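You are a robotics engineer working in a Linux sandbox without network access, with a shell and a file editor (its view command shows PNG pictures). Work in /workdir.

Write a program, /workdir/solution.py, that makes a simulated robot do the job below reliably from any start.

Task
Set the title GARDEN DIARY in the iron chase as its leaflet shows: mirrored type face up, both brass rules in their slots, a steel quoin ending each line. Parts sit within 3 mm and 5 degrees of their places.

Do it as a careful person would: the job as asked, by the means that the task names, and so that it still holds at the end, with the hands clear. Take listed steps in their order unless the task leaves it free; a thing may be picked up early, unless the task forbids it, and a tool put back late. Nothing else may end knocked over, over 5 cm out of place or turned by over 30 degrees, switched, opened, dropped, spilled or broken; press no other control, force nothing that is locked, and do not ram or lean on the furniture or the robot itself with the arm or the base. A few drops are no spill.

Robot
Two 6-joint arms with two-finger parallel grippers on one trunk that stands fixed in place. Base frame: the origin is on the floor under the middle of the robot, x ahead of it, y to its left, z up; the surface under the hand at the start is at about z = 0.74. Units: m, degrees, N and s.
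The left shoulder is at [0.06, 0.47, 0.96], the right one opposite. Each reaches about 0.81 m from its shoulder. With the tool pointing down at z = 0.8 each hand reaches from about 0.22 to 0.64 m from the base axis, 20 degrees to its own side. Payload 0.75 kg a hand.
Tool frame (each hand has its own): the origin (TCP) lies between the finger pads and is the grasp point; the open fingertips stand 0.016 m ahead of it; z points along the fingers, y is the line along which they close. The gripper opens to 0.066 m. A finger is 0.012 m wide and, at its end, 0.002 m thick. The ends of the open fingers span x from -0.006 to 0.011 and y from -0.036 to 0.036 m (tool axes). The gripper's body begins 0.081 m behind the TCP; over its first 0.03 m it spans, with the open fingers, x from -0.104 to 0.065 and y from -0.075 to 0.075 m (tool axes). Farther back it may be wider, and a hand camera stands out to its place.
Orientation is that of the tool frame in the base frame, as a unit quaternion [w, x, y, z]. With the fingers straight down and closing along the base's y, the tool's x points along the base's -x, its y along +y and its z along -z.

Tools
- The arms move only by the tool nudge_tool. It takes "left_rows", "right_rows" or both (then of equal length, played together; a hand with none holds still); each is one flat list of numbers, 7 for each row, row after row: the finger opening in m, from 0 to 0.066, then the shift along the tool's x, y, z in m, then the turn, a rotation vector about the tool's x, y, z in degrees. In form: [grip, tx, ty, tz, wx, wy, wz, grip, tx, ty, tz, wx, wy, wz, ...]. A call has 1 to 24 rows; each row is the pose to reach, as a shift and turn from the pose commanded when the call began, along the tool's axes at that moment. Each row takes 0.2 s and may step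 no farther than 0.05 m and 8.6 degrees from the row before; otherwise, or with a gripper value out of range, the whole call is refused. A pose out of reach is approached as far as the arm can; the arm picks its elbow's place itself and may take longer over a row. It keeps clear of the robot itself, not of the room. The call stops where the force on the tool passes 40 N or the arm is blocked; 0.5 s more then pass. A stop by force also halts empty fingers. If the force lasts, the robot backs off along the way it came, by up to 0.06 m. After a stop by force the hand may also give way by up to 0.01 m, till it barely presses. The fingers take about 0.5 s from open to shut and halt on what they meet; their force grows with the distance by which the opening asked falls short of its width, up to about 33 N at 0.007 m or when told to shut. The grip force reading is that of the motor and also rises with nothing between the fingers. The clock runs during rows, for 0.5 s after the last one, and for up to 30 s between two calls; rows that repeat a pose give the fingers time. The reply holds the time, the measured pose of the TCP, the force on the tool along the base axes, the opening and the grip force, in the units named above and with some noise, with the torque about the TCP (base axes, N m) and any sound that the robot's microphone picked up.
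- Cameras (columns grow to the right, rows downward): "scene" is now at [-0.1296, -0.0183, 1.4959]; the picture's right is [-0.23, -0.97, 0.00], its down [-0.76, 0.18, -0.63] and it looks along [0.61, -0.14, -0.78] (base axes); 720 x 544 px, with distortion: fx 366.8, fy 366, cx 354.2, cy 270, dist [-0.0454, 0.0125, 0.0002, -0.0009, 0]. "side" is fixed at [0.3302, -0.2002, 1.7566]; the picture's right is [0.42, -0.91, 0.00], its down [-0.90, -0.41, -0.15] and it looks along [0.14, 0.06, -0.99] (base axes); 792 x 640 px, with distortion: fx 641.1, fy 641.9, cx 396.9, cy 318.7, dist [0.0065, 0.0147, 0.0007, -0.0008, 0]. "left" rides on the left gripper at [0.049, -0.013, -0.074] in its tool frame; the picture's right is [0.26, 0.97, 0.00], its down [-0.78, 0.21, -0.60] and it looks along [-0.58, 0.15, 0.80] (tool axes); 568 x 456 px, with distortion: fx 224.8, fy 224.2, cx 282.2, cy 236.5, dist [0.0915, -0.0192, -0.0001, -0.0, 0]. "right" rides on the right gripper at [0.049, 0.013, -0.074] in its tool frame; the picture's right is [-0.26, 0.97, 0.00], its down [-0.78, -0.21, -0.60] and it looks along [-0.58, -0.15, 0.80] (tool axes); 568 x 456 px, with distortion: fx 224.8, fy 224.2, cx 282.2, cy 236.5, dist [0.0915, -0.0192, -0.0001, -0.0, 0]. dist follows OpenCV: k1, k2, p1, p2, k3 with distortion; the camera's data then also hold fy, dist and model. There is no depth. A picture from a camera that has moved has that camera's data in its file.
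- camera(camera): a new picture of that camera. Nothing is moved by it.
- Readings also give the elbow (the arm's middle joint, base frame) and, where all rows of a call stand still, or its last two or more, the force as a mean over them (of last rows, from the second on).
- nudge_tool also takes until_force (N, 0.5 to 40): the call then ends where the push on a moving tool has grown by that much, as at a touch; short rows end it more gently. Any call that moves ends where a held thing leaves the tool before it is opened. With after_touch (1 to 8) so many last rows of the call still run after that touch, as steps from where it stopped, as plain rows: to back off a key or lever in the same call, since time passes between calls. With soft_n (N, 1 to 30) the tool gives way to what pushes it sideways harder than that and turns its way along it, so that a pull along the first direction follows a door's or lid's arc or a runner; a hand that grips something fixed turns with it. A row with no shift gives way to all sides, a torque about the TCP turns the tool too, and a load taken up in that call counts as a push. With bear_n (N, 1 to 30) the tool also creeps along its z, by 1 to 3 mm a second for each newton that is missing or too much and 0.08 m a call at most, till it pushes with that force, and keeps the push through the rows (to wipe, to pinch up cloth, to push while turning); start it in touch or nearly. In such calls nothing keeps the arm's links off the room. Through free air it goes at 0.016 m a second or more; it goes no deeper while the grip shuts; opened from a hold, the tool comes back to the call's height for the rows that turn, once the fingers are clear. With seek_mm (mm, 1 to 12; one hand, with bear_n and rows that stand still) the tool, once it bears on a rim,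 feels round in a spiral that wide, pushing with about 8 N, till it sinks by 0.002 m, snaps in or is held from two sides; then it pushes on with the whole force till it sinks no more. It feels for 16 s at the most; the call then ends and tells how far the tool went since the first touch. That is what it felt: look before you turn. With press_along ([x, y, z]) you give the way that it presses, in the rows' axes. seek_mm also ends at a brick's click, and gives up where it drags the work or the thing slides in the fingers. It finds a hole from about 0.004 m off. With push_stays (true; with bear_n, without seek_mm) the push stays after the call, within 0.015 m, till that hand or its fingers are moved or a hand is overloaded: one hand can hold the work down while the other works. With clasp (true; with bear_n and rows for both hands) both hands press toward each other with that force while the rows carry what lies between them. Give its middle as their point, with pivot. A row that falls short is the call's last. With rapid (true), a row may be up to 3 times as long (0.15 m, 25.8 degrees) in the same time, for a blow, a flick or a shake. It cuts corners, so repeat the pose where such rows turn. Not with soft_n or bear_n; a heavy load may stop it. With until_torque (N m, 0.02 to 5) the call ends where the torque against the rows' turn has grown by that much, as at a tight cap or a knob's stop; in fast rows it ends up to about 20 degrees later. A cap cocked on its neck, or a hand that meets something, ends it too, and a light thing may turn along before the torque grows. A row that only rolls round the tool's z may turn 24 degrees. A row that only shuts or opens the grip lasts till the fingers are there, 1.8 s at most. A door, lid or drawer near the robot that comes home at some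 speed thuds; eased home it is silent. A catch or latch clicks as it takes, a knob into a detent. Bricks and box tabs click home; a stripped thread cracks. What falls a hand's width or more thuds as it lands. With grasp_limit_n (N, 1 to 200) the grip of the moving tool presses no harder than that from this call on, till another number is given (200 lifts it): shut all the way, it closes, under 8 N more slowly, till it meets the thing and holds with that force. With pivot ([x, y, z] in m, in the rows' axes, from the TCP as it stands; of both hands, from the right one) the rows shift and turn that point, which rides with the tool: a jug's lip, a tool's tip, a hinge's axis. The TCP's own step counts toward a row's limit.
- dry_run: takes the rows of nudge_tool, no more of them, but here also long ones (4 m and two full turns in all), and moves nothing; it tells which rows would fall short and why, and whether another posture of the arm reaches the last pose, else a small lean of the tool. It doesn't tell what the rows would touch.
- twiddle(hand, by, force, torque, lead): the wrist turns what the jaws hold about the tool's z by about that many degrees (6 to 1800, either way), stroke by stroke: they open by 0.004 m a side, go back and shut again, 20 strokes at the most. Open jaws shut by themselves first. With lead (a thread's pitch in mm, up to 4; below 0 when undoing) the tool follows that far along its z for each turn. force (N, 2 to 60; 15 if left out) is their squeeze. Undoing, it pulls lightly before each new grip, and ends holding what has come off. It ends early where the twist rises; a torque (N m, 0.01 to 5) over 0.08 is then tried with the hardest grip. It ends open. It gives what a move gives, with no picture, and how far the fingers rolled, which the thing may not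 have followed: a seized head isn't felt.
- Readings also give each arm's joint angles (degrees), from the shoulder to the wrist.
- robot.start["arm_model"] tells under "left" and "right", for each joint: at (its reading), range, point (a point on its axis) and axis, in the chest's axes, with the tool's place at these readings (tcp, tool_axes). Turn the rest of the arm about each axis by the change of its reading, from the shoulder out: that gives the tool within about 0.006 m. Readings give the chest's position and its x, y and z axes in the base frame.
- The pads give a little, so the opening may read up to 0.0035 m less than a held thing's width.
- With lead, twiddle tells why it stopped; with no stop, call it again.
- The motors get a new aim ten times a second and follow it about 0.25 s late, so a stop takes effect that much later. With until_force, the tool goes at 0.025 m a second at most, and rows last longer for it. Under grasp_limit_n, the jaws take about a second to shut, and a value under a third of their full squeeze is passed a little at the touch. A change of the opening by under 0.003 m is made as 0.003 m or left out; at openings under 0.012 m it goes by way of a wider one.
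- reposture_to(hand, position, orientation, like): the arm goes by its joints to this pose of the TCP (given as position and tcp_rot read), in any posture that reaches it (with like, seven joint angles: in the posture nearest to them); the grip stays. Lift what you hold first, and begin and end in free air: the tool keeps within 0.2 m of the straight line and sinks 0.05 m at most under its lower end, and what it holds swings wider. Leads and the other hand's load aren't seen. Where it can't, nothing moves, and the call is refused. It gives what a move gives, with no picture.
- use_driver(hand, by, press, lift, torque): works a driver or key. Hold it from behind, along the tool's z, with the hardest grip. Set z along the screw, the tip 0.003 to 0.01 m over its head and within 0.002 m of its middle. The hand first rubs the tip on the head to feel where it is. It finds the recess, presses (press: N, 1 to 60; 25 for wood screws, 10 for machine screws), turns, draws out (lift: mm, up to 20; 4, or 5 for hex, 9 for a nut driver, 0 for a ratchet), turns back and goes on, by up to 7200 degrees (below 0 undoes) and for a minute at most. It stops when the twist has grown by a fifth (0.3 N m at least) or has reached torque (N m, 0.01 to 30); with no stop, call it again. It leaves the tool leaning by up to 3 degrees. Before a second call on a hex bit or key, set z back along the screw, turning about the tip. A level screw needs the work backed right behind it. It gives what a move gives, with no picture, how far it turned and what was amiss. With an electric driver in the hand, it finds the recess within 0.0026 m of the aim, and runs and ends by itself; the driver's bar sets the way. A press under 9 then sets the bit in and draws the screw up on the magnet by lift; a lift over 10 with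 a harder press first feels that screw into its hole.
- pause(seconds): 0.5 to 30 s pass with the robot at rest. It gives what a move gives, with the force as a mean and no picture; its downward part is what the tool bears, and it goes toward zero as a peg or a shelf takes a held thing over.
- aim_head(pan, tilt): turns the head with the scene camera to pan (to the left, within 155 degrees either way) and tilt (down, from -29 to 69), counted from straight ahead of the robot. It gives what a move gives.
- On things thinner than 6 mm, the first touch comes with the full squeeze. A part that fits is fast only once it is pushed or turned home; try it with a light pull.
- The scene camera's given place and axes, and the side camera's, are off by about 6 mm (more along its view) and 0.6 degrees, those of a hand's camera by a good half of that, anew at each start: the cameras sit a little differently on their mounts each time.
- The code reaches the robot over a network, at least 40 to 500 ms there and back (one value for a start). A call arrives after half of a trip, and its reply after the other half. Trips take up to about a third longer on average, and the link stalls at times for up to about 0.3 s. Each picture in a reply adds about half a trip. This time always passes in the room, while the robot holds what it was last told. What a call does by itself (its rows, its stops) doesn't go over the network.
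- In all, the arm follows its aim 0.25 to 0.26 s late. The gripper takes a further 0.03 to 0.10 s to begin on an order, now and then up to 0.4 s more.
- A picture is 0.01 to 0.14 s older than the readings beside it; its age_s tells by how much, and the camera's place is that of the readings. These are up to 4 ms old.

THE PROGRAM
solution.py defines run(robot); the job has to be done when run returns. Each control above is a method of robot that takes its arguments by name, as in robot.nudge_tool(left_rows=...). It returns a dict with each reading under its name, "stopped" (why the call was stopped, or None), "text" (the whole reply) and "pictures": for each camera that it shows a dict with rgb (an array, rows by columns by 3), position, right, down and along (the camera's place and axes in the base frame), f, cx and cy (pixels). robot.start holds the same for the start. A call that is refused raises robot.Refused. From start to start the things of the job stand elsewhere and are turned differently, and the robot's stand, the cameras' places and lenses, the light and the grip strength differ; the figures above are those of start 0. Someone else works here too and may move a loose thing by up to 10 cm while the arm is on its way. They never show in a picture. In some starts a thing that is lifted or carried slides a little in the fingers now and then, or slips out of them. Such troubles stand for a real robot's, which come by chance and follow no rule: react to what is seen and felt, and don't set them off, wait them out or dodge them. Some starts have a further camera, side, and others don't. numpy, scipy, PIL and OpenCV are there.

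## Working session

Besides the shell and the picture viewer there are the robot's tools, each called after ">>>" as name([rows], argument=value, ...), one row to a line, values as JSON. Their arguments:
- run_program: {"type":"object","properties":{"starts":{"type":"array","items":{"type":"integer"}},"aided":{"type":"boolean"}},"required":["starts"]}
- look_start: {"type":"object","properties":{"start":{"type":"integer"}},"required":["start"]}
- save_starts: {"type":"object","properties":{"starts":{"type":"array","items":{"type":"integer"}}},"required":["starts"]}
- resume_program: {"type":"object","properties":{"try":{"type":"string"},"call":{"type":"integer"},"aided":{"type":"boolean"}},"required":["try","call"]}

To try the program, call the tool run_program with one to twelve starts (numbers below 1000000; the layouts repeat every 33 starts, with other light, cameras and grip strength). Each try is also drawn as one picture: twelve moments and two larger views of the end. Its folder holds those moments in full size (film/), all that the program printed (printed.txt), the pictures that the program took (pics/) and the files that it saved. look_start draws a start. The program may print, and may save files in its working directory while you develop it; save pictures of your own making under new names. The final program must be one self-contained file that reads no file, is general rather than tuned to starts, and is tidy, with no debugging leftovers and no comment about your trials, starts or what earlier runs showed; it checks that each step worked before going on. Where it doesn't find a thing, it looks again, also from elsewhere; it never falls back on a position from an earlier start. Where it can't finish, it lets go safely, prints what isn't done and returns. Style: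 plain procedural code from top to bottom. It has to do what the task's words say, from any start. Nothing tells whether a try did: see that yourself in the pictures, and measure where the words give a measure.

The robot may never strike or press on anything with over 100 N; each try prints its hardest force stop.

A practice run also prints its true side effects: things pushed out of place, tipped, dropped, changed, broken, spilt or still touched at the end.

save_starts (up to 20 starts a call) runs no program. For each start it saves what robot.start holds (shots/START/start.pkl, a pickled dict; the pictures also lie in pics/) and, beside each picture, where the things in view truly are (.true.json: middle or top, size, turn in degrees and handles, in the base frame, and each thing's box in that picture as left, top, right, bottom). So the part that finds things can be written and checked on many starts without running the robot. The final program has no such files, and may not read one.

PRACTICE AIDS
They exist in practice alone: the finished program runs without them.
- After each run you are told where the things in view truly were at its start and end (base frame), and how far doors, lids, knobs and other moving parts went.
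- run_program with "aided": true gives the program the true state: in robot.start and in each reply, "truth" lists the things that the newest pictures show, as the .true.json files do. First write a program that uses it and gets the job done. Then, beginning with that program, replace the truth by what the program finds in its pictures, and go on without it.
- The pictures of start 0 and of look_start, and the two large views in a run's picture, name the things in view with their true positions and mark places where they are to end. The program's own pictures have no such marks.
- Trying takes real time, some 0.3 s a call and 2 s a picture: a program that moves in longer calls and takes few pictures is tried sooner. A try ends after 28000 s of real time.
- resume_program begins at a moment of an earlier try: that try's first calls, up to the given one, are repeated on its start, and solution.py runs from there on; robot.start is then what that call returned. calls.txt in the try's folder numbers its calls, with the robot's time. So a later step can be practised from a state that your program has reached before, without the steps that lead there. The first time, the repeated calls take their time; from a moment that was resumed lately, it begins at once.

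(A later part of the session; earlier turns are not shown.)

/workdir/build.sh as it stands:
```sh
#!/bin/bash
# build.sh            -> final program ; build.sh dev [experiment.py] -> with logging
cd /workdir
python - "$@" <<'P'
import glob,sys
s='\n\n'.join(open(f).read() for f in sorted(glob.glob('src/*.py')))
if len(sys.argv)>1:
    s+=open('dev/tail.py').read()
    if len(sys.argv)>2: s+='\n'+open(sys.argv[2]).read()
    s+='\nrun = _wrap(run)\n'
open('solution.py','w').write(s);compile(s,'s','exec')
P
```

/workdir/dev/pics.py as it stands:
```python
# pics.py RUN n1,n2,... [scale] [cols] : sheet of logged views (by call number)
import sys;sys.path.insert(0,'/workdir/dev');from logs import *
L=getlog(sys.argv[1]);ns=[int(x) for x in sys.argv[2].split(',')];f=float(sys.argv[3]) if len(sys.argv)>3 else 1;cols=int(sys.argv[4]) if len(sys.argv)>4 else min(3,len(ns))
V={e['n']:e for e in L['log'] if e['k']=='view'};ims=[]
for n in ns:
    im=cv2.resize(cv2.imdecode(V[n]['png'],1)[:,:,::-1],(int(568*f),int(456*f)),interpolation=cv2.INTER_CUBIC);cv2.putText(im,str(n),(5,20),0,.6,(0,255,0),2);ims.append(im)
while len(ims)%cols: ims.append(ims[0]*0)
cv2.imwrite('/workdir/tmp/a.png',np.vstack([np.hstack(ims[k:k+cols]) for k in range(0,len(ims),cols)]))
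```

```bash
cd /workdir && export OPENBLAS_NUM_THREADS=1; python dev/pics.py 016_start9 335,341,343,346,348,350 0.9 3
```

```text
(no output)
```

View /workdir/tmp/a.png

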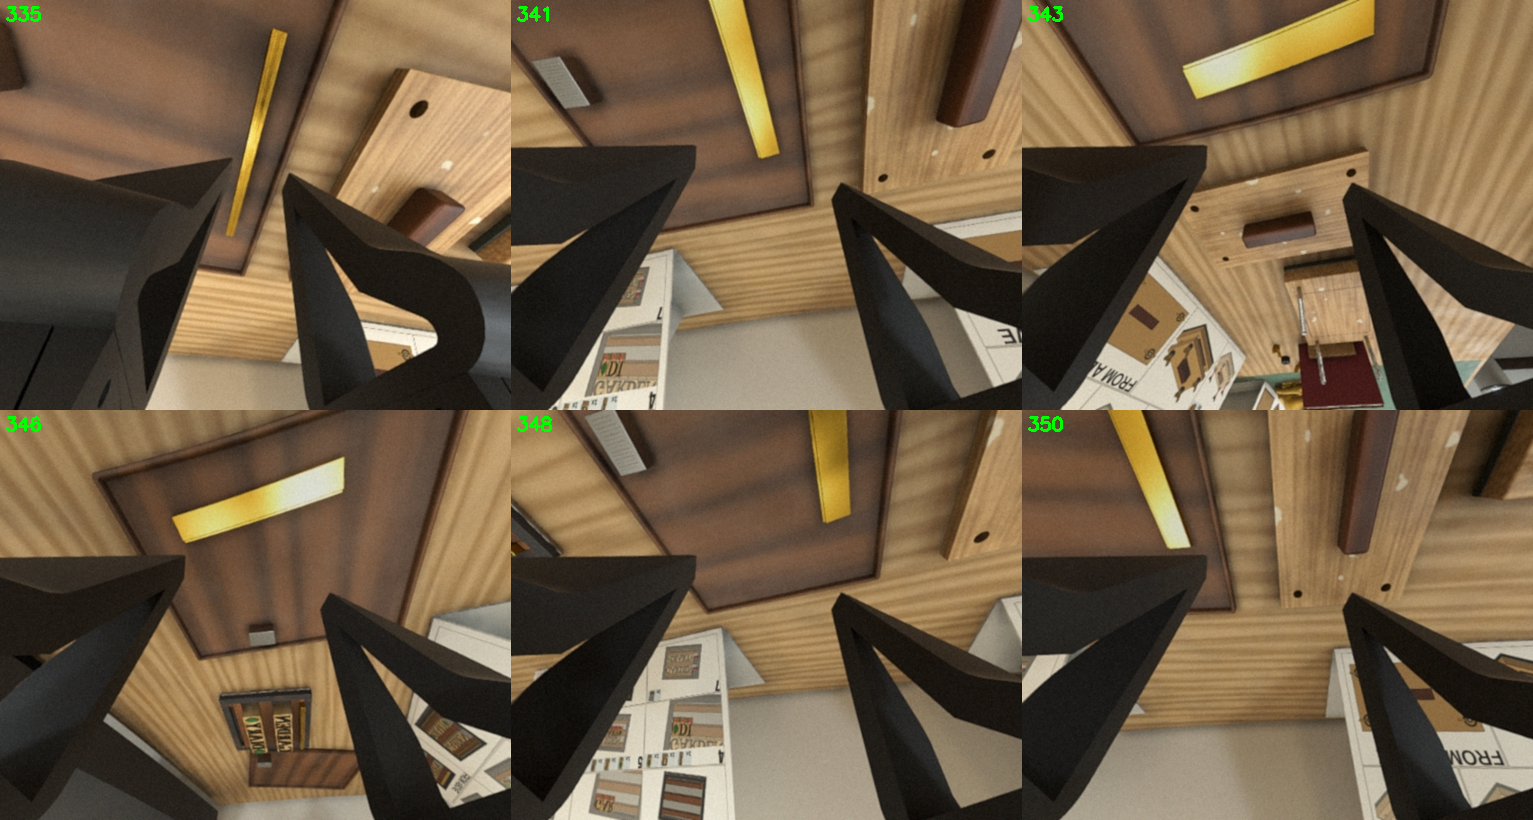

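```bash
cd /workdir && ./build.sh dev
```

```text
(no output)
```

>>> run_program(starts=[166,167,168,169,173,177,182,185,187,190,193,197])

```text
start 166: the program ran to its end; ended at 1136 s after 531 calls; force stops 0; side effects: none; picture: runs/024_start166/film.png
truly, at the start (base frame, m): iron chase middle [0.564, -0.157, 0.748], turned 4.0 degrees; letter g type middle [0.542, 0.108, 0.756], turned -95.0 degrees; letter a type middle [0.534, -0.334, 0.756], turned -95.0 degrees; letter r type middle [0.61, 0.054, 0.756], turned -97.0 degrees; letter d type middle [0.603, -0.387, 0.756], turned -84.0 degrees; letter e type middle [0.475, 0.163, 0.756], turned -87.0 degrees; letter n type middle [0.467, -0.389, 0.756], turned -90.0 degrees; leaf ornament middle [0.468, -0.443, 0.756], turned -96.0 degrees; letter d type middle [0.474, 0.055, 0.756], turned -91.0 degrees; letter i type middle [0.602, -0.333, 0.756], turned -85.0 degrees; letter a type middle [0.543, 0.162, 0.756], turned -89.0 degrees; letter r type middle [0.536, -0.442, 0.756], turned -91.0 degrees; letter y type middle [0.474, 0.109, 0.756], turned -90.0 degrees; leaf ornament middle [0.535, -0.388, 0.756], turned -91.0 degrees; brass rule middle [0.559, -0.492, 0.756], turned 1.0 degrees; steel quoin middle [0.542, 0.054, 0.755], turned -95.0 degrees
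truly, at the end (base frame, m): iron chase middle [0.45, -0.194, 0.748], turned -1.0 degrees; letter g type middle [0.521, -0.168, 0.758], turned -1.0 degrees; letter a type middle [0.495, -0.168, 0.758], turned -1.0 degrees; letter r type middle [0.438, -0.221, 0.758], turned -1.0 degrees; letter d type middle [0.447, -0.167, 0.758], turned -1.0 degrees; letter e type middle [0.426, -0.167, 0.758], turned -1.0 degrees; letter n type middle [0.404, -0.166, 0.758], turned -1.0 degrees; leaf ornament middle [0.523, -0.223, 0.758], turned -1.0 degrees; letter d type middle [0.503, -0.222, 0.758], turned -1.0 degrees; letter i type middle [0.485, -0.222, 0.758], turned -1.0 degrees; letter a type middle [0.462, -0.222, 0.758], turned -1.0 degrees; letter r type middle [0.471, -0.167, 0.758], turned -1.0 degrees; letter y type middle [0.417, -0.221, 0.758], turned -1.0 degrees; leaf ornament middle [0.398, -0.22, 0.758], turned -1.0 degrees; brass rule middle [0.449, -0.257, 0.758], turned -1.0 degrees; steel quoin middle [0.379, -0.22, 0.757], turned 179.0 degrees
STOPPED 401 stopped in row 5 (right hand): the held thing left the tool; the commanded pose is now the measured one
DEV not seated [] [0.9, 2.3, 1.8, 2.8, 2.5, 3.3, 1.7, 1.6, 2.2, 2.7, 2.5, 3.0, 3.9, 0.3, -0.3, 0.1, 2.1]
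DEV not seated [] [0.4, -1.1, 0.8, -1.2, 1.7]
calls 531 pics 112 real 898 cpu 61

start 167: the program ran to its end; ended at 846 s after 371 calls; force stops 0; side effects: none; picture: runs/024_start167/film.png
truly, at the start (base frame, m): iron chase middle [0.523, -0.114, 0.748], turned -90.0 degrees; letter g type middle [0.587, 0.14, 0.756], turned -95.0 degrees; letter a type middle [0.568, -0.304, 0.756], turned -96.0 degrees; letter r type middle [0.655, 0.086, 0.756], turned -97.0 degrees; letter d type middle [0.636, -0.358, 0.756], turned -85.0 degrees; letter e type middle [0.519, 0.194, 0.756], turned -86.0 degrees; letter n type middle [0.5, -0.358, 0.756], turned -91.0 degrees; leaf ornament middle [0.5, -0.412, 0.756], turned -97.0 degrees; letter d type middle [0.519, 0.086, 0.756], turned -90.0 degrees; letter i type middle [0.636, -0.304, 0.756], turned -86.0 degrees; letter a type middle [0.587, 0.194, 0.756], turned -88.0 degrees; letter r type middle [0.568, -0.412, 0.756], turned -92.0 degrees; letter y type middle [0.519, 0.14, 0.756], turned -90.0 degrees; leaf ornament middle [0.568, -0.358, 0.756], turned -92.0 degrees; brass rule middle [0.59, -0.462, 0.756], turned 0.0 degrees; steel quoin middle [0.587, 0.086, 0.755], turned -94.0 degrees
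truly, at the end (base frame, m): iron chase middle [0.409, -0.146, 0.748], turned -95.0 degrees; letter g type middle [0.43, -0.218, 0.758], turned -95.0 degrees; letter a type middle [0.432, -0.193, 0.758], turned -95.0 degrees; letter r type middle [0.655, 0.086, 0.756], turned -97.0 degrees; letter d type middle [0.377, -0.197, 0.758], turned -95.0 degrees; letter e type middle [0.439, -0.127, 0.758], turned -95.0 degrees; letter n type middle [0.44, -0.104, 0.758], turned -95.0 degrees; leaf ornament middle [0.376, -0.217, 0.758], turned -95.0 degrees; letter d type middle [0.437, -0.147, 0.758], turned -95.0 degrees; letter i type middle [0.379, -0.179, 0.758], turned 85.0 degrees; letter a type middle [0.381, -0.158, 0.758], turned -95.0 degrees; letter r type middle [0.435, -0.169, 0.758], turned -95.0 degrees; letter y type middle [0.519, 0.14, 0.756], turned -90.0 degrees; leaf ornament middle [0.568, -0.358, 0.756], turned -92.0 degrees; brass rule middle [0.59, -0.462, 0.756], turned 0.0 degrees; steel quoin middle [0.587, 0.086, 0.755], turned -94.0 degrees
Traceback (most recent call last):
  File "solution.py", line 1473, in run
    try: fn(rec)
         ~~^^^^^
  File "solution.py", line 1417, in run
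    if not set_part(index):
           ~~~~~~~~^^^^^^^
  File "solution.py", line 1457, in f
    r = fn(*a, **kw)
  File "solution.py", line 1376, in set_part
    hold = fetch(kind) if hold is None else hold
           ~~~~~^^^^^^
  File "solution.py", line 1457, in f
    r = fn(*a, **kw)
  File "solution.py", line 1369, in fetch
    raise Trouble(f"no {kind} could be taken")
<run_path>.Trouble: no R could be taken

calls 371 pics 98 real 634 cpu 54

start 168: the program ran to its end; ended at 818 s after 377 calls; force stops 0; side effects: rule is still touched; picture: runs/024_start168/film.png
truly, at the start (base frame, m): iron chase middle [0.652, -0.099, 0.748], turned -7.0 degrees; letter g type middle [0.494, 0.134, 0.756], turned -94.0 degrees; letter a type middle [0.573, -0.295, 0.756], turned -120.0 degrees; letter r type middle [0.563, 0.08, 0.756], turned -96.0 degrees; letter d type middle [0.613, -0.372, 0.756], turned -109.0 degrees; letter e type middle [0.426, 0.187, 0.756], turned -86.0 degrees; letter n type middle [0.489, -0.316, 0.756], turned -115.0 degrees; leaf ornament middle [0.467, -0.366, 0.756], turned -121.0 degrees; letter d type middle [0.427, 0.079, 0.756], turned -90.0 degrees; letter i type middle [0.635, -0.323, 0.756], turned -110.0 degrees; letter a type middle [0.494, 0.188, 0.756], turned -88.0 degrees; letter r type middle [0.529, -0.394, 0.756], turned -116.0 degrees; letter y type middle [0.426, 0.133, 0.756], turned -89.0 degrees; leaf ornament middle [0.551, -0.344, 0.756], turned -116.0 degrees; brass rule middle [0.529, -0.448, 0.756], turned -24.0 degrees; steel quoin middle [0.495, 0.08, 0.755], turned -93.0 degrees
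truly, at the end (base frame, m): iron chase middle [0.366, -0.085, 0.748], turned -23.0 degrees; letter g type middle [0.441, -0.086, 0.758], turned -23.0 degrees; letter a type middle [0.417, -0.076, 0.758], turned -23.0 degrees; letter r type middle [0.348, -0.107, 0.758], turned -23.0 degrees; letter d type middle [0.375, -0.059, 0.758], turned -23.0 degrees; letter e type middle [0.356, -0.051, 0.758], turned -23.0 degrees; letter n type middle [0.336, -0.042, 0.758], turned -23.0 degrees; leaf ornament middle [0.424, -0.138, 0.758], turned -23.0 degrees; letter d type middle [0.405, -0.13, 0.758], turned -23.0 degrees; letter i type middle [0.389, -0.123, 0.758], turned 157.0 degrees; letter a type middle [0.37, -0.115, 0.758], turned -23.0 degrees; letter r type middle [0.395, -0.067, 0.758], turned -23.0 degrees; letter y type middle [0.329, -0.099, 0.758], turned -23.0 degrees; leaf ornament middle [0.311, -0.091, 0.758], turned -23.0 degrees; brass rule middle [0.39, -0.027, 0.758], turned -23.0 degrees; steel quoin middle [0.495, 0.08, 0.755], turned -93.0 degrees
STOPPED 48 stopped in row 4 (right hand): the held thing left the tool; the commanded pose is now the measured one
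Traceback (most recent call last):
  File "solution.py", line 1473, in run
    try: fn(rec)
         ~~^^^^^
  File "solution.py", line 1417, in run
    if not set_part(index):
           ~~~~~~~~^^^^^^^
  File "solution.py", line 1457, in f
    r = fn(*a, **kw)
  File "solution.py", line 1376, in set_part
    hold = fetch(kind) if hold is None else hold
           ~~~~~^^^^^^
  File "solution.py", line 1457, in f
    r = fn(*a, **kw)
  File "solution.py", line 1367, in fetch
    put_down(hand, taken, hold)
    ~~~~~~~~^^^^^^^^^^^^^^^^^^^
  File "solution.py", line 1457, in f
    r = fn(*a, **kw)
  File "solution.py", line 1067, in put_down
    raise Trouble("there is no free spot on the table")
<run_path>.Trouble: there is no free spot on the table

calls 377 pics 75 real 675 cpu 46

start 169: the program ran to its end; ended at 1012 s after 501 calls; force stops 0; side effects: none; picture: runs/024_start169/film.png
truly, at the start (base frame, m): iron chase middle [0.503, -0.157, 0.748], turned -1.0 degrees; letter g type middle [0.463, 0.116, 0.756], turned -99.0 degrees; letter a type middle [0.469, -0.33, 0.756], turned -106.0 degrees; letter r type middle [0.526, 0.056, 0.756], turned -101.0 degrees; letter d type middle [0.526, -0.394, 0.756], turned -94.0 degrees; letter e type middle [0.4, 0.175, 0.756], turned -91.0 degrees; letter n type middle [0.392, -0.371, 0.756], turned -101.0 degrees; leaf ornament middle [0.383, -0.424, 0.756], turned -107.0 degrees; letter d type middle [0.391, 0.068, 0.756], turned -95.0 degrees; letter i type middle [0.536, -0.341, 0.756], turned -96.0 degrees; letter a type middle [0.467, 0.17, 0.756], turned -93.0 degrees; letter r type middle [0.45, -0.436, 0.756], turned -102.0 degrees; letter y type middle [0.395, 0.121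, 0.756], turned -95.0 degrees; leaf ornament middle [0.459, -0.383, 0.756], turned -102.0 degrees; brass rule middle [0.463, -0.489, 0.756], turned -10.0 degrees; steel quoin middle [0.459, 0.062, 0.755], turned -99.0 degrees
truly, at the end (base frame, m): iron chase middle [0.423, -0.174, 0.748], turned -6.0 degrees; letter g type middle [0.496, -0.154, 0.758], turned -6.0 degrees; letter a type middle [0.47, -0.152, 0.758], turned -6.0 degrees; letter r type middle [0.409, -0.201, 0.758], turned -6.0 degrees; letter d type middle [0.425, -0.147, 0.758], turned -6.0 degrees; letter e type middle [0.404, -0.145, 0.758], turned -6.0 degrees; letter n type middle [0.38, -0.142, 0.758], turned -6.0 degrees; leaf ornament middle [0.493, -0.209, 0.758], turned -6.0 degrees; letter d type middle [0.473, -0.207, 0.758], turned -6.0 degrees; letter i type middle [0.453, -0.205, 0.758], turned -6.0 degrees; letter a type middle [0.432, -0.203, 0.758], turned -6.0 degrees; letter r type middle [0.446, -0.149, 0.758], turned -6.0 degrees; letter y type middle [0.388, -0.198, 0.758], turned -6.0 degrees; leaf ornament middle [0.369, -0.196, 0.758], turned -6.0 degrees; brass rule middle [0.429, -0.112, 0.758], turned -6.0 degrees; steel quoin middle [0.35, -0.194, 0.757], turned -6.0 degrees
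DEV not seated [] [1.0, 0.9, 1.0, 1.8, 2.4, 3.1, 1.2, 1.3, 2.6, 2.4, 2.0, 2.3, 3.3, -0.7, -0.2, 0.6, 1.5]
DEV not seated [] [1.0, -0.0, 0.6, -0.8, -1.2]
calls 501 pics 103 real 814 cpu 58

start 173: the program ran to its end; ended at 1259 s after 594 calls; force stops 0; side effects: none; picture: runs/024_start173/film.png
truly, at the start (base frame, m): iron chase middle [0.399, -0.153, 0.748], turned -179.0 degrees; letter g type middle [0.445, 0.104, 0.756], turned -96.0 degrees; letter a type middle [0.393, -0.381, 0.756], turned -71.0 degrees; letter r type middle [0.512, 0.049, 0.756], turned -98.0 degrees; letter d type middle [0.477, -0.401, 0.756], turned -60.0 degrees; letter e type middle [0.379, 0.16, 0.756], turned -88.0 degrees; letter n type middle [0.354, -0.458, 0.756], turned -66.0 degrees; leaf ornament middle [0.376, -0.507, 0.756], turned -72.0 degrees; letter d type middle [0.376, 0.052, 0.756], turned -92.0 degrees; letter i type middle [0.455, -0.352, 0.756], turned -61.0 degrees; letter a type middle [0.447, 0.158, 0.756], turned -90.0 degrees; letter r type middle [0.438, -0.479, 0.756], turned -67.0 degrees; letter y type middle [0.377, 0.106, 0.756], turned -91.0 degrees; leaf ornament middle [0.415, -0.43, 0.756], turned -67.0 degrees; brass rule middle [0.479, -0.515, 0.756], turned 25.0 degrees; steel quoin middle [0.444, 0.05, 0.755], turned -96.0 degrees
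truly, at the end (base frame, m): iron chase middle [0.33, -0.107, 0.748], turned -179.0 degrees; letter g type middle [0.261, -0.135, 0.758], turned -179.0 degrees; letter a type middle [0.287, -0.134, 0.758], turned -179.0 degrees; letter r type middle [0.338, -0.079, 0.758], turned -179.0 degrees; letter d type middle [0.332, -0.134, 0.758], turned -179.0 degrees; letter e type middle [0.353, -0.133, 0.758], turned -179.0 degrees; letter n type middle [0.376, -0.133, 0.758], turned -179.0 degrees; leaf ornament middle [0.256, -0.08, 0.758], turned -179.0 degrees; letter d type middle [0.276, -0.08, 0.758], turned -179.0 degrees; letter i type middle [0.294, -0.08, 0.758], turned -179.0 degrees; letter a type middle [0.315, -0.08, 0.758], turned -179.0 degrees; letter r type middle [0.311, -0.134, 0.758], turned -179.0 degrees; letter y type middle [0.359, -0.079, 0.758], turned -179.0 degrees; leaf ornament middle [0.38, -0.078, 0.758], turned -179.0 degrees; brass rule middle [0.332, -0.169, 0.758], turned 1.0 degrees; steel quoin middle [0.444, 0.05, 0.755], turned -96.0 degrees
Traceback (most recent call last):
  File "solution.py", line 1473, in run
    try: fn(rec)
         ~~^^^^^
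  File "solution.py", line 1417, in run
    if not set_part(index):
           ~~~~~~~~^^^^^^^
  File "solution.py", line 1457, in f
    r = fn(*a, **kw)
  File "solution.py", line 1392, in set_part
    raise Trouble(f"the {kind} did not go in")
<run_path>.Trouble: the rule did not go in

calls 594 pics 139 real 982 cpu 73

start 177: the program ran to its end; ended at 1084 s after 528 calls; force stops 0; side effects: none; picture: runs/024_start177/film.png
truly, at the start (base frame, m): iron chase middle [0.579, -0.147, 0.748], turned 160.0 degrees; letter g type middle [0.516, 0.113, 0.756], turned -109.0 degrees; letter a type middle [0.534, -0.342, 0.756], turned -101.0 degrees; letter r type middle [0.569, 0.045, 0.756], turned -111.0 degrees; letter d type middle [0.597, -0.401, 0.756], turned -89.0 degrees; letter e type middle [0.463, 0.182, 0.756], turned -100.0 degrees; letter n type middle [0.462, -0.39, 0.756], turned -96.0 degrees; leaf ornament middle [0.457, -0.444, 0.756], turned -101.0 degrees; letter d type middle [0.437, 0.077, 0.756], turned -104.0 degrees; letter i type middle [0.602, -0.347, 0.756], turned -90.0 degrees; letter a type middle [0.529, 0.166, 0.756], turned -102.0 degrees; letter r type middle [0.525, -0.449, 0.756], turned -96.0 degrees; letter y type middle [0.45, 0.13, 0.756], turned -104.0 degrees; leaf ornament middle [0.53, -0.395, 0.756], turned -96.0 degrees; brass rule middle [0.543, -0.501, 0.756], turned -5.0 degrees; steel quoin middle [0.503, 0.061, 0.755], turned -108.0 degrees
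truly, at the end (base frame, m): iron chase middle [0.42, -0.159, 0.748], turned 157.0 degrees; letter g type middle [0.346, -0.156, 0.758], turned 157.0 degrees; letter a type middle [0.369, -0.166, 0.758], turned 157.0 degrees; letter r type middle [0.439, -0.137, 0.758], turned 157.0 degrees; letter d type middle [0.411, -0.184, 0.758], turned 157.0 degrees; letter e type middle [0.431, -0.193, 0.758], turned 157.0 degrees; letter n type middle [0.451, -0.202, 0.758], turned 157.0 degrees; leaf ornament middle [0.364, -0.104, 0.758], turned 157.0 degrees; letter d type middle [0.382, -0.112, 0.758], turned 157.0 degrees; letter i type middle [0.399, -0.119, 0.758], turned 157.0 degrees; letter a type middle [0.417, -0.128, 0.758], turned 157.0 degrees; letter r type middle [0.391, -0.176, 0.758], turned 157.0 degrees; letter y type middle [0.461, -0.146, 0.758], turned 157.0 degrees; leaf ornament middle [0.479, -0.154, 0.758], turned 157.0 degrees; brass rule middle [0.396, -0.216, 0.758], turned 157.0 degrees; steel quoin middle [0.497, -0.162, 0.757], turned 157.0 degrees
DEV not seated [] [1.3, 1.4, 1.2, 1.5, 3.3, 3.0, 1.1, 1.4, 1.9, 2.3, 1.9, 3.1, 3.5, 0.3, -0.3, -1.5, -0.1]
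DEV not seated [] [2.2, 0.4, 0.6, -0.1, -0.8]
calls 528 pics 108 real 874 cpu 60

start 182: the program ran to its end; ended at 937 s after 477 calls; force stops 0; side effects: none; picture: runs/024_start182/film.png
truly, at the start (base frame, m): iron chase middle [0.466, -0.163, 0.748], turned -91.0 degrees; letter g type middle [0.522, 0.107, 0.756], turned -90.0 degrees; letter a type middle [0.408, -0.366, 0.756], turned -77.0 degrees; letter r type middle [0.594, 0.059, 0.756], turned -92.0 degrees; letter d type middle [0.49, -0.395, 0.756], turned -66.0 degrees; letter e type middle [0.45, 0.155, 0.756], turned -82.0 degrees; letter n type middle [0.361, -0.439, 0.756], turned -72.0 degrees; leaf ornament middle [0.379, -0.49, 0.756], turned -78.0 degrees; letter d type middle [0.459, 0.048, 0.756], turned -86.0 degrees; letter i type middle [0.472, -0.344, 0.756], turned -67.0 degrees; letter a type middle [0.518, 0.161, 0.756], turned -84.0 degrees; letter r type middle [0.443, -0.468, 0.756], turned -73.0 degrees; letter y type middle [0.454, 0.101, 0.756], turned -85.0 degrees; leaf ornament middle [0.426, -0.417, 0.756], turned -73.0 degrees; brass rule middle [0.48, -0.508, 0.756], turned 19.0 degrees; steel quoin middle [0.527, 0.053, 0.755], turned -89.0 degrees
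truly, at the end (base frame, m): iron chase middle [0.466, -0.163, 0.748], turned -91.0 degrees; letter g type middle [0.492, -0.233, 0.758], turned -91.0 degrees; letter a type middle [0.493, -0.207, 0.758], turned -91.0 degrees; letter r type middle [0.439, -0.153, 0.758], turned -91.0 degrees; letter d type middle [0.494, -0.162, 0.758], turned -91.0 degrees; letter e type middle [0.494, -0.141, 0.758], turned -91.0 degrees; letter n type middle [0.494, -0.116, 0.758], turned -91.0 degrees; leaf ornament middle [0.437, -0.236, 0.758], turned -91.0 degrees; letter d type middle [0.438, -0.215, 0.758], turned -91.0 degrees; letter i type middle [0.438, -0.197, 0.758], turned -91.0 degrees; letter a type middle [0.439, -0.177, 0.758], turned -91.0 degrees; letter r type middle [0.493, -0.183, 0.758], turned -91.0 degrees; letter y type middle [0.44, -0.133, 0.758], turned -91.0 degrees; leaf ornament middle [0.44, -0.111, 0.758], turned -91.0 degrees; brass rule middle [0.529, -0.164, 0.758], turned 89.0 degrees; steel quoin middle [0.441, -0.091, 0.757], turned -91.0 degrees
DEV not seated [] [1.0, 0.8, 0.3, 1.5, 2.3, 2.7, 0.9, 2.4, 1.7, 1.9, 2.1, 2.0, 3.1, -0.3, 0.5, 0.9, 0.2]
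DEV not seated [] [0.2, 2.8, 0.4, -1.3, -1.1]
calls 477 pics 101 real 757 cpu 55

start 185: the program ran to its end; ended at 99 s after 47 calls; force stops 0; side effects: none; picture: runs/024_start185/film.png
truly, at the start (base frame, m): iron chase middle [0.439, -0.113, 0.748], turned 0.0 degrees; letter g type middle [0.566, 0.123, 0.756], turned -99.0 degrees; letter a type middle [0.589, -0.287, 0.756], turned -109.0 degrees; letter r type middle [0.63, 0.064, 0.756], turned -101.0 degrees; letter d type middle [0.642, -0.356, 0.756], turned -98.0 degrees; letter e type middle [0.502, 0.182, 0.756], turned -91.0 degrees; letter n type middle [0.51, -0.324, 0.756], turned -105.0 degrees; leaf ornament middle [0.498, -0.376, 0.756], turned -110.0 degrees; letter d type middle [0.494, 0.074, 0.756], turned -95.0 degrees; letter i type middle [0.655, -0.303, 0.756], turned -99.0 degrees; letter a type middle [0.57, 0.177, 0.756], turned -93.0 degrees; letter r type middle [0.564, -0.392, 0.756], turned -105.0 degrees; letter y type middle [0.498, 0.128, 0.756], turned -94.0 degrees; leaf ornament middle [0.576, -0.34, 0.756], turned -105.0 degrees; brass rule middle [0.573, -0.446, 0.756], turned -14.0 degrees; steel quoin middle [0.562, 0.069, 0.755], turned -98.0 degrees
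truly, at the end (base frame, m): iron chase middle [0.439, -0.113, 0.748], turned 0.0 degrees; letter g type middle [0.566, 0.123, 0.756], turned -99.0 degrees; letter a type middle [0.589, -0.287, 0.756], turned -109.0 degrees; letter r type middle [0.63, 0.064, 0.756], turned -101.0 degrees; letter d type middle [0.642, -0.356, 0.756], turned -98.0 degrees; letter e type middle [0.502, 0.182, 0.756], turned -91.0 degrees; letter n type middle [0.51, -0.324, 0.756], turned -105.0 degrees; leaf ornament middle [0.498, -0.376, 0.756], turned -110.0 degrees; letter d type middle [0.494, 0.074, 0.756], turned -95.0 degrees; letter i type middle [0.655, -0.303, 0.756], turned -99.0 degrees; letter a type middle [0.57, 0.177, 0.756], turned -93.0 degrees; letter r type middle [0.564, -0.392, 0.756], turned -105.0 degrees; letter y type middle [0.498, 0.128, 0.756], turned -94.0 degrees; leaf ornament middle [0.576, -0.34, 0.756], turned -105.0 degrees; brass rule middle [0.573, -0.446, 0.756], turned -14.0 degrees; steel quoin middle [0.562, 0.069, 0.755], turned -98.0 degrees
Traceback (most recent call last):
  File "solution.py", line 1473, in run
    try: fn(rec)
         ~~^^^^^
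  File "solution.py", line 1415, in run
    prepare()
    ~~~~~~~^^
  File "solution.py", line 1399, in prepare
    left_views, right_views = survey("left"), survey("right")
                              ~~~~~~^^^^^^^^
  File "solution.py", line 1457, in f
    r = fn(*a, **kw)
  File "solution.py", line 889, in survey
    raise Trouble(f"the {hand} arm could not be calibrated")
<run_path>.Trouble: the left arm could not be calibrated

calls 47 pics 21 real 147 cpu 22

start 187: the program ran to its end; ended at 1338 s after 625 calls; force stops 0; side effects: none; picture: runs/024_start187/film.png
truly, at the start (base frame, m): iron chase middle [0.625, -0.153, 0.748], turned 101.0 degrees; letter g type middle [0.511, 0.096, 0.756], turned -83.0 degrees; letter a type middle [0.541, -0.318, 0.756], turned -98.0 degrees; letter r type middle [0.588, 0.057, 0.756], turned -85.0 degrees; letter d type middle [0.607, -0.375, 0.756], turned -87.0 degrees; letter e type middle [0.433, 0.135, 0.756], turned -74.0 degrees; letter n type middle [0.471, -0.369, 0.756], turned -94.0 degrees; leaf ornament middle [0.469, -0.423, 0.756], turned -99.0 degrees; letter d type middle [0.455, 0.029, 0.756], turned -78.0 degrees; letter i type middle [0.609, -0.321, 0.756], turned -88.0 degrees; letter a type middle [0.499, 0.149, 0.756], turned -76.0 degrees; letter r type middle [0.537, -0.426, 0.756], turned -94.0 degrees; letter y type middle [0.444, 0.082, 0.756], turned -78.0 degrees; leaf ornament middle [0.539, -0.372, 0.756], turned -94.0 degrees; brass rule middle [0.557, -0.476, 0.756], turned -2.0 degrees; steel quoin middle [0.522, 0.043, 0.755], turned -82.0 degrees
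truly, at the end (base frame, m): iron chase middle [0.41, -0.154, 0.748], turned 97.0 degrees; letter g type middle [0.374, -0.088, 0.758], turned 97.0 degrees; letter a type middle [0.378, -0.114, 0.758], turned 97.0 degrees; letter r type middle [0.439, -0.159, 0.758], turned 97.0 degrees; letter d type middle [0.383, -0.159, 0.758], turned 97.0 degrees; letter e type middle [0.386, -0.18, 0.758], turned 98.0 degrees; letter n type middle [0.389, -0.202, 0.758], turned 98.0 degrees; leaf ornament middle [0.428, -0.078, 0.758], turned 97.0 degrees; letter d type middle [0.43, -0.098, 0.758], turned 97.0 degrees; letter i type middle [0.433, -0.115, 0.758], turned 97.0 degrees; letter a type middle [0.436, -0.136, 0.758], turned 97.0 degrees; letter r type middle [0.381, -0.138, 0.758], turned 97.0 degrees; letter y type middle [0.441, -0.18, 0.758], turned 97.0 degrees; leaf ornament middle [0.444, -0.199, 0.758], turned 97.0 degrees; brass rule middle [0.348, -0.163, 0.758], turned 97.0 degrees; steel quoin middle [0.294, -0.192, 0.751], turned 1.0 degrees
Traceback (most recent call last):
  File "solution.py", line 1473, in run
    try: fn(rec)
         ~~^^^^^
  File "solution.py", line 1417, in run
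    if not set_part(index):
           ~~~~~~~~^^^^^^^
  File "solution.py", line 1457, in f
    r = fn(*a, **kw)
  File "solution.py", line 1392, in set_part
    raise Trouble(f"the {kind} did not go in")
<run_path>.Trouble: the quoin did not go in

calls 625 pics 152 real 1069 cpu 77

start 190: the program ran to its end; ended at 998 s after 513 calls; force stops 0; side effects: none; picture: runs/024_start190/film.png
truly, at the start (base frame, m): iron chase middle [0.585, -0.084, 0.748], turned -3.0 degrees; letter g type middle [0.508, 0.14, 0.756], turned -75.0 degrees; letter a type middle [0.542, -0.247, 0.756], turned -93.0 degrees; letter r type middle [0.59, 0.111, 0.756], turned -77.0 degrees; letter d type middle [0.613, -0.297, 0.756], turned -82.0 degrees; letter e type middle [0.426, 0.168, 0.756], turned -67.0 degrees; letter n type middle [0.477, -0.304, 0.756], turned -88.0 degrees; leaf ornament middle [0.48, -0.358, 0.756], turned -94.0 degrees; letter d type middle [0.461, 0.066, 0.756], turned -71.0 degrees; letter i type middle [0.61, -0.243, 0.756], turned -83.0 degrees; letter a type middle [0.49, 0.191, 0.756], turned -69.0 degrees; letter r type middle [0.548, -0.355, 0.756], turned -89.0 degrees; letter y type middle [0.443, 0.117, 0.756], turned -71.0 degrees; leaf ornament middle [0.545, -0.301, 0.756], turned -89.0 degrees; brass rule middle [0.572, -0.403, 0.756], turned 3.0 degrees; steel quoin middle [0.525, 0.089, 0.755], turned -75.0 degrees
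truly, at the end (base frame, m): iron chase middle [0.378, -0.117, 0.748], turned -8.0 degrees; letter g type middle [0.451, -0.099, 0.758], turned -8.0 degrees; letter a type middle [0.426, -0.096, 0.758], turned -8.0 degrees; letter r type middle [0.366, -0.143, 0.758], turned -8.0 degrees; letter d type middle [0.381, -0.09, 0.758], turned -8.0 degrees; letter e type middle [0.357, -0.087, 0.758], turned -8.0 degrees; letter n type middle [0.335, -0.084, 0.758], turned -8.0 degrees; leaf ornament middle [0.447, -0.154, 0.758], turned -8.0 degrees; letter d type middle [0.428, -0.151, 0.758], turned -8.0 degrees; letter i type middle [0.41, -0.149, 0.758], turned -8.0 degrees; letter a type middle [0.39, -0.146, 0.758], turned -8.0 degrees; letter r type middle [0.402, -0.093, 0.758], turned -8.0 degrees; letter y type middle [0.343, -0.14, 0.758], turned -8.0 degrees; leaf ornament middle [0.324, -0.137, 0.758], turned -8.0 degrees; brass rule middle [0.369, -0.179, 0.758], turned 172.0 degrees; steel quoin middle [0.304, -0.134, 0.757], turned -8.0 degrees
DEV not seated [] [1.0, 1.5, 1.7, 2.2, 2.5, 3.1, 1.4, 1.3, 2.4, 2.0, 2.1, 2.9, 3.9, -0.3, 0.1, 0.8, 1.4]
DEV not seated [] [0.4, 0.6, 0.6, -0.7, -1.0]
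calls 513 pics 107 real 812 cpu 59

start 193: the program ran to its end; ended at 1223 s after 573 calls; force stops 0; side effects: none; picture: runs/024_start193/film.png
truly, at the start (base frame, m): iron chase middle [0.552, -0.149, 0.748], turned 102.0 degrees; letter g type middle [0.531, 0.096, 0.756], turned -95.0 degrees; letter a type middle [0.533, -0.355, 0.756], turned -107.0 degrees; letter r type middle [0.599, 0.042, 0.756], turned -97.0 degrees; letter d type middle [0.59, -0.42, 0.756], turned -95.0 degrees; letter e type middle [0.463, 0.15, 0.756], turned -86.0 degrees; letter n type middle [0.456, -0.395, 0.756], turned -102.0 degrees; leaf ornament middle [0.446, -0.448, 0.756], turned -107.0 degrees; letter d type middle [0.463, 0.042, 0.756], turned -90.0 degrees; letter i type middle [0.6, -0.367, 0.756], turned -97.0 degrees; letter a type middle [0.531, 0.15, 0.756], turned -88.0 degrees; letter r type middle [0.513, -0.461, 0.756], turned -103.0 degrees; letter y type middle [0.463, 0.096, 0.756], turned -90.0 degrees; leaf ornament middle [0.523, -0.408, 0.756], turned -103.0 degrees; brass rule middle [0.525, -0.514, 0.756], turned -11.0 degrees; steel quoin middle [0.531, 0.042, 0.755], turned -94.0 degrees
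truly, at the end (base frame, m): iron chase middle [0.421, -0.172, 0.748], turned 98.0 degrees; letter g type middle [0.385, -0.106, 0.758], turned 98.0 degrees; letter a type middle [0.389, -0.132, 0.758], turned 98.0 degrees; letter r type middle [0.45, -0.176, 0.758], turned 98.0 degrees; letter d type middle [0.395, -0.177, 0.758], turned 98.0 degrees; letter e type middle [0.398, -0.198, 0.758], turned 98.0 degrees; letter n type middle [0.401, -0.22, 0.758], turned 98.0 degrees; leaf ornament middle [0.438, -0.095, 0.758], turned 98.0 degrees; letter d type middle [0.441, -0.115, 0.758], turned 98.0 degrees; letter i type middle [0.444, -0.133, 0.758], turned 98.0 degrees; letter a type middle [0.446, -0.153, 0.758], turned 98.0 degrees; letter r type middle [0.392, -0.156, 0.758], turned 98.0 degrees; letter y type middle [0.453, -0.197, 0.758], turned 98.0 degrees; leaf ornament middle [0.455, -0.216, 0.758], turned 98.0 degrees; brass rule middle [0.36, -0.181, 0.758], turned 98.0 degrees; steel quoin middle [0.531, 0.042, 0.755], turned -94.0 degrees
Traceback (most recent call last):
  File "solution.py", line 1473, in run
    try: fn(rec)
         ~~^^^^^
  File "solution.py", line 1417, in run
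    if not set_part(index):
           ~~~~~~~~^^^^^^^
  File "solution.py", line 1457, in f
    r = fn(*a, **kw)
  File "solution.py", line 1392, in set_part
    raise Trouble(f"the {kind} did not go in")
<run_path>.Trouble: the quoin did not go in

calls 573 pics 146 real 987 cpu 77

start 197: the program ran to its end; ended at 1201 s after 532 calls; force stops 0; side effects: none; picture: runs/024_start197/film.png
truly, at the start (base frame, m): iron chase middle [0.573, -0.158, 0.748], turned 17.0 degrees; letter g type middle [0.52, 0.065, 0.756], turned -92.0 degrees; letter a type middle [0.588, -0.331, 0.756], turned -107.0 degrees; letter r type middle [0.591, 0.014, 0.756], turned -94.0 degrees; letter d type middle [0.644, -0.397, 0.756], turned -95.0 degrees; letter e type middle [0.449, 0.115, 0.756], turned -83.0 degrees; letter n type middle [0.511, -0.371, 0.756], turned -102.0 degrees; leaf ornament middle [0.5, -0.424, 0.756], turned -107.0 degrees; letter d type middle [0.455, 0.007, 0.756], turned -87.0 degrees; letter i type middle [0.654, -0.344, 0.756], turned -97.0 degrees; letter a type middle [0.517, 0.119, 0.756], turned -85.0 degrees; letter r type middle [0.567, -0.437, 0.756], turned -103.0 degrees; letter y type middle [0.452, 0.061, 0.756], turned -87.0 degrees; leaf ornament middle [0.577, -0.384, 0.756], turned -103.0 degrees; brass rule middle [0.579, -0.491, 0.756], turned -11.0 degrees; steel quoin middle [0.523, 0.011, 0.755], turned -91.0 degrees
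truly, at the end (base frame, m): iron chase middle [0.438, -0.196, 0.748], turned 19.0 degrees; letter g type middle [0.495, -0.147, 0.758], turned 19.0 degrees; letter a type middle [0.471, -0.156, 0.758], turned 19.0 degrees; letter r type middle [0.439, -0.224, 0.758], turned 19.0 degrees; letter d type middle [0.428, -0.17, 0.758], turned 19.0 degrees; letter e type middle [0.409, -0.177, 0.758], turned 19.0 degrees; letter n type middle [0.385, -0.185, 0.758], turned 18.0 degrees; leaf ornament middle [0.517, -0.197, 0.758], turned 19.0 degrees; letter d type middle [0.498, -0.204, 0.758], turned 19.0 degrees; letter i type middle [0.481, -0.21, 0.758], turned -161.0 degrees; letter a type middle [0.462, -0.216, 0.758], turned 19.0 degrees; letter r type middle [0.448, -0.163, 0.758], turned 19.0 degrees; letter y type middle [0.42, -0.231, 0.758], turned 20.0 degrees; leaf ornament middle [0.399, -0.239, 0.758], turned 19.0 degrees; brass rule middle [0.418, -0.136, 0.758], turned 19.0 degrees; steel quoin middle [0.38, -0.245, 0.757], turned 19.0 degrees
DEV not seated [] [1.5, 1.6, 1.8, 1.9, 2.1, 3.0, 1.3, 1.8, 2.3, 2.4, 2.1, 2.5, 3.2, -0.3, -0.9, -0.1, 0.6]
DEV not seated [] [1.0, 2.7, 0.2, -0.8, -1.3]
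calls 532 pics 112 real 921 cpu 72
```

```bash
cd /workdir; export OPENBLAS_NUM_THREADS=1
python dev/sum.py 024 | cut -c1-1100
```

```text
024_start166 38 fc(567,-160); 52 fc(454,-196); 91 unsettled; 233 nopick A; 235 search A 1v; 401 STOP(the held thing left th); 401 ins15 x0 False; 403 search quoin 1v; 424 unsettled; 424 nopick quoin
024_start167 36 fc(526,-116); 50 fc(411,-148); 311 search R 14v; 313 nopick R; 317 search R 2v; 319 nopick R; 323 search R 2v; 325 nopick R; 329 search R 2v; 331 nopick R; 335 search R 2v; 337 nopick R; 341 search R 2v; 343 nopick R; 347 search R 2v; 349 nopick R; 353 search R 2v; 355 nopick R; 359 search R 2v; 361 nopick R; 365 search R 2v; 367 nopick R; 371 search R 2v
024_start168 38 fc(658,-101); 48 STOP(the held thing left th); 52 fc(574,-113); 65 short; 70 fc(373,-86); 190 fc(372,-86); 281 nopick R; 283 search R 1v
024_start169 38 fc(504,-154); 51 fc(424,-172)
024_start173 38 fc(402,-155); 58 unsettled; 58 nopick G; 68 fc(334,-108); 370 fc(334,-108); 376 fc(334,-108); 382 fc(334,-108); 388 fc(334,-107); 394 fc(334,-108); 400 fc(334,-107); 400 ins14 x0 False; 406 fc(334,-107); 417 fc(334,-107); 423 fc(334,-108); 429 fc(334,-108); 435 fc(334,-108); 441 fc(334,-107); 447 fc(334,-108); 447 ins14 x0 False; 453 fc(334,-107); 464 fc(334,-108); 470 fc(334,-108); 476 fc(334,-108); 482 fc(334,-107); 488 fc(334,-108); 494 fc(334,-107); 494 ins14 x0 False; 500 fc(334,-107); 511 fc(334,-107); 517 fc(334,-107); 523 fc(334,-108); 529 fc(334,-108); 535 fc(334,-107); 541 fc(334,-107); 541 ins14 x0 False; 547 fc(334,-107); 558 fc(334,-107); 564 fc(334,-108); 570 fc(334,-107); 576 fc(334,-108); 582 fc(334,-107); 588 fc(334,-108); 588 ins14 x0 False; 594 fc(334,-107)
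024_start177 38 fc(581,-146); 54 fc(422,-159); 210 unsettled; 210 nopick D; 278 unsettled; 278 nopick R; 393 fc(422,-159)
024_start182 38 fc(464,-163); 154 unsettled
024_start185 
024_start187 38 fc(623,-157); 56 fc(408,-157); 245 nopick A; 278 unsettled; 278 nopick R; 364 seat13 None; 390 fc(407,-157); 396 unsettled; 402 unsettled; 455 fc(407,-157); 459 fc(407,-158); 463 fc(407,-157); 467 fc(407,-157); 471 fc(407,-158); 475 fc(408,-157); 475 ins16 x0 False; 481 fc(407,-157); 491 fc(407,-157); 495 fc(407,-157); 499 fc(407,-157); 503 fc(407,-157); 507 fc(407,-157); 511 fc(407,-158); 511 ins16 x0 False; 517 fc(407,-157); 527 fc(407,-157); 531 fc(407,-157); 535 fc(407,-157); 539 fc(407,-157); 543 fc(407,-158); 547 fc(407,-157); 547 ins16 x0 False; 553 fc(407,-158); 563 fc(407,-157); 567 fc(407,-158); 571 fc(407,-157); 575 fc(407,-157); 579 fc(407,-158); 583 fc(407,-158); 583 ins16 x0 False; 589 fc(407,-158); 599 fc(407,-157); 603 fc(407,-158); 607 fc(407,-158); 611 fc(407,-157); 615 fc(407,-158); 619 fc(407,-157); 619 ins16 x0 False; 625 fc(407,-158)
024_start190 38 fc(587,-88); 56 fc(380,-120); 129 nopick E
024_start193 38 fc(549,-150); 53 fc(420,-173); 179 fc(419,-173); 266 search R 1v; 333 fc(420,-173); 404 fc(420,-173); 408 fc(420,-173); 412 fc(419,-173); 416 fc(419,-173); 420 fc(420,-173); 424 fc(419,-173); 424 ins15 x0 False; 430 fc(420,-173); 439 fc(419,-173); 443 fc(419,-173); 447 fc(419,-173); 451 fc(420,-173); 455 fc(419,-173); 459 fc(420,-173); 459 ins15 x0 False; 465 fc(420,-173); 475 fc(420,-173); 479 fc(420,-173); 483 fc(420,-173); 487 fc(420,-173); 491 fc(419,-173); 495 fc(420,-173); 495 ins15 x0 False; 501 fc(420,-173); 511 fc(420,-173); 515 fc(419,-173); 519 fc(420,-173); 523 fc(419,-173); 527 fc(420,-173); 531 fc(419,-173); 531 ins15 x0 False; 537 fc(419,-173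); 547 fc(419,-173); 551 fc(420,-173); 555 fc(420,-173); 559 fc(419,-173); 563 fc(420,-173); 567 fc(419,-173); 567 ins15 x0 False; 573 fc(420,-173)
024_start197 51 fc(574,-160); 66 fc(439,-198); 440 ins15 x2 True; 447 unsettled; 447 nopick quoin
```

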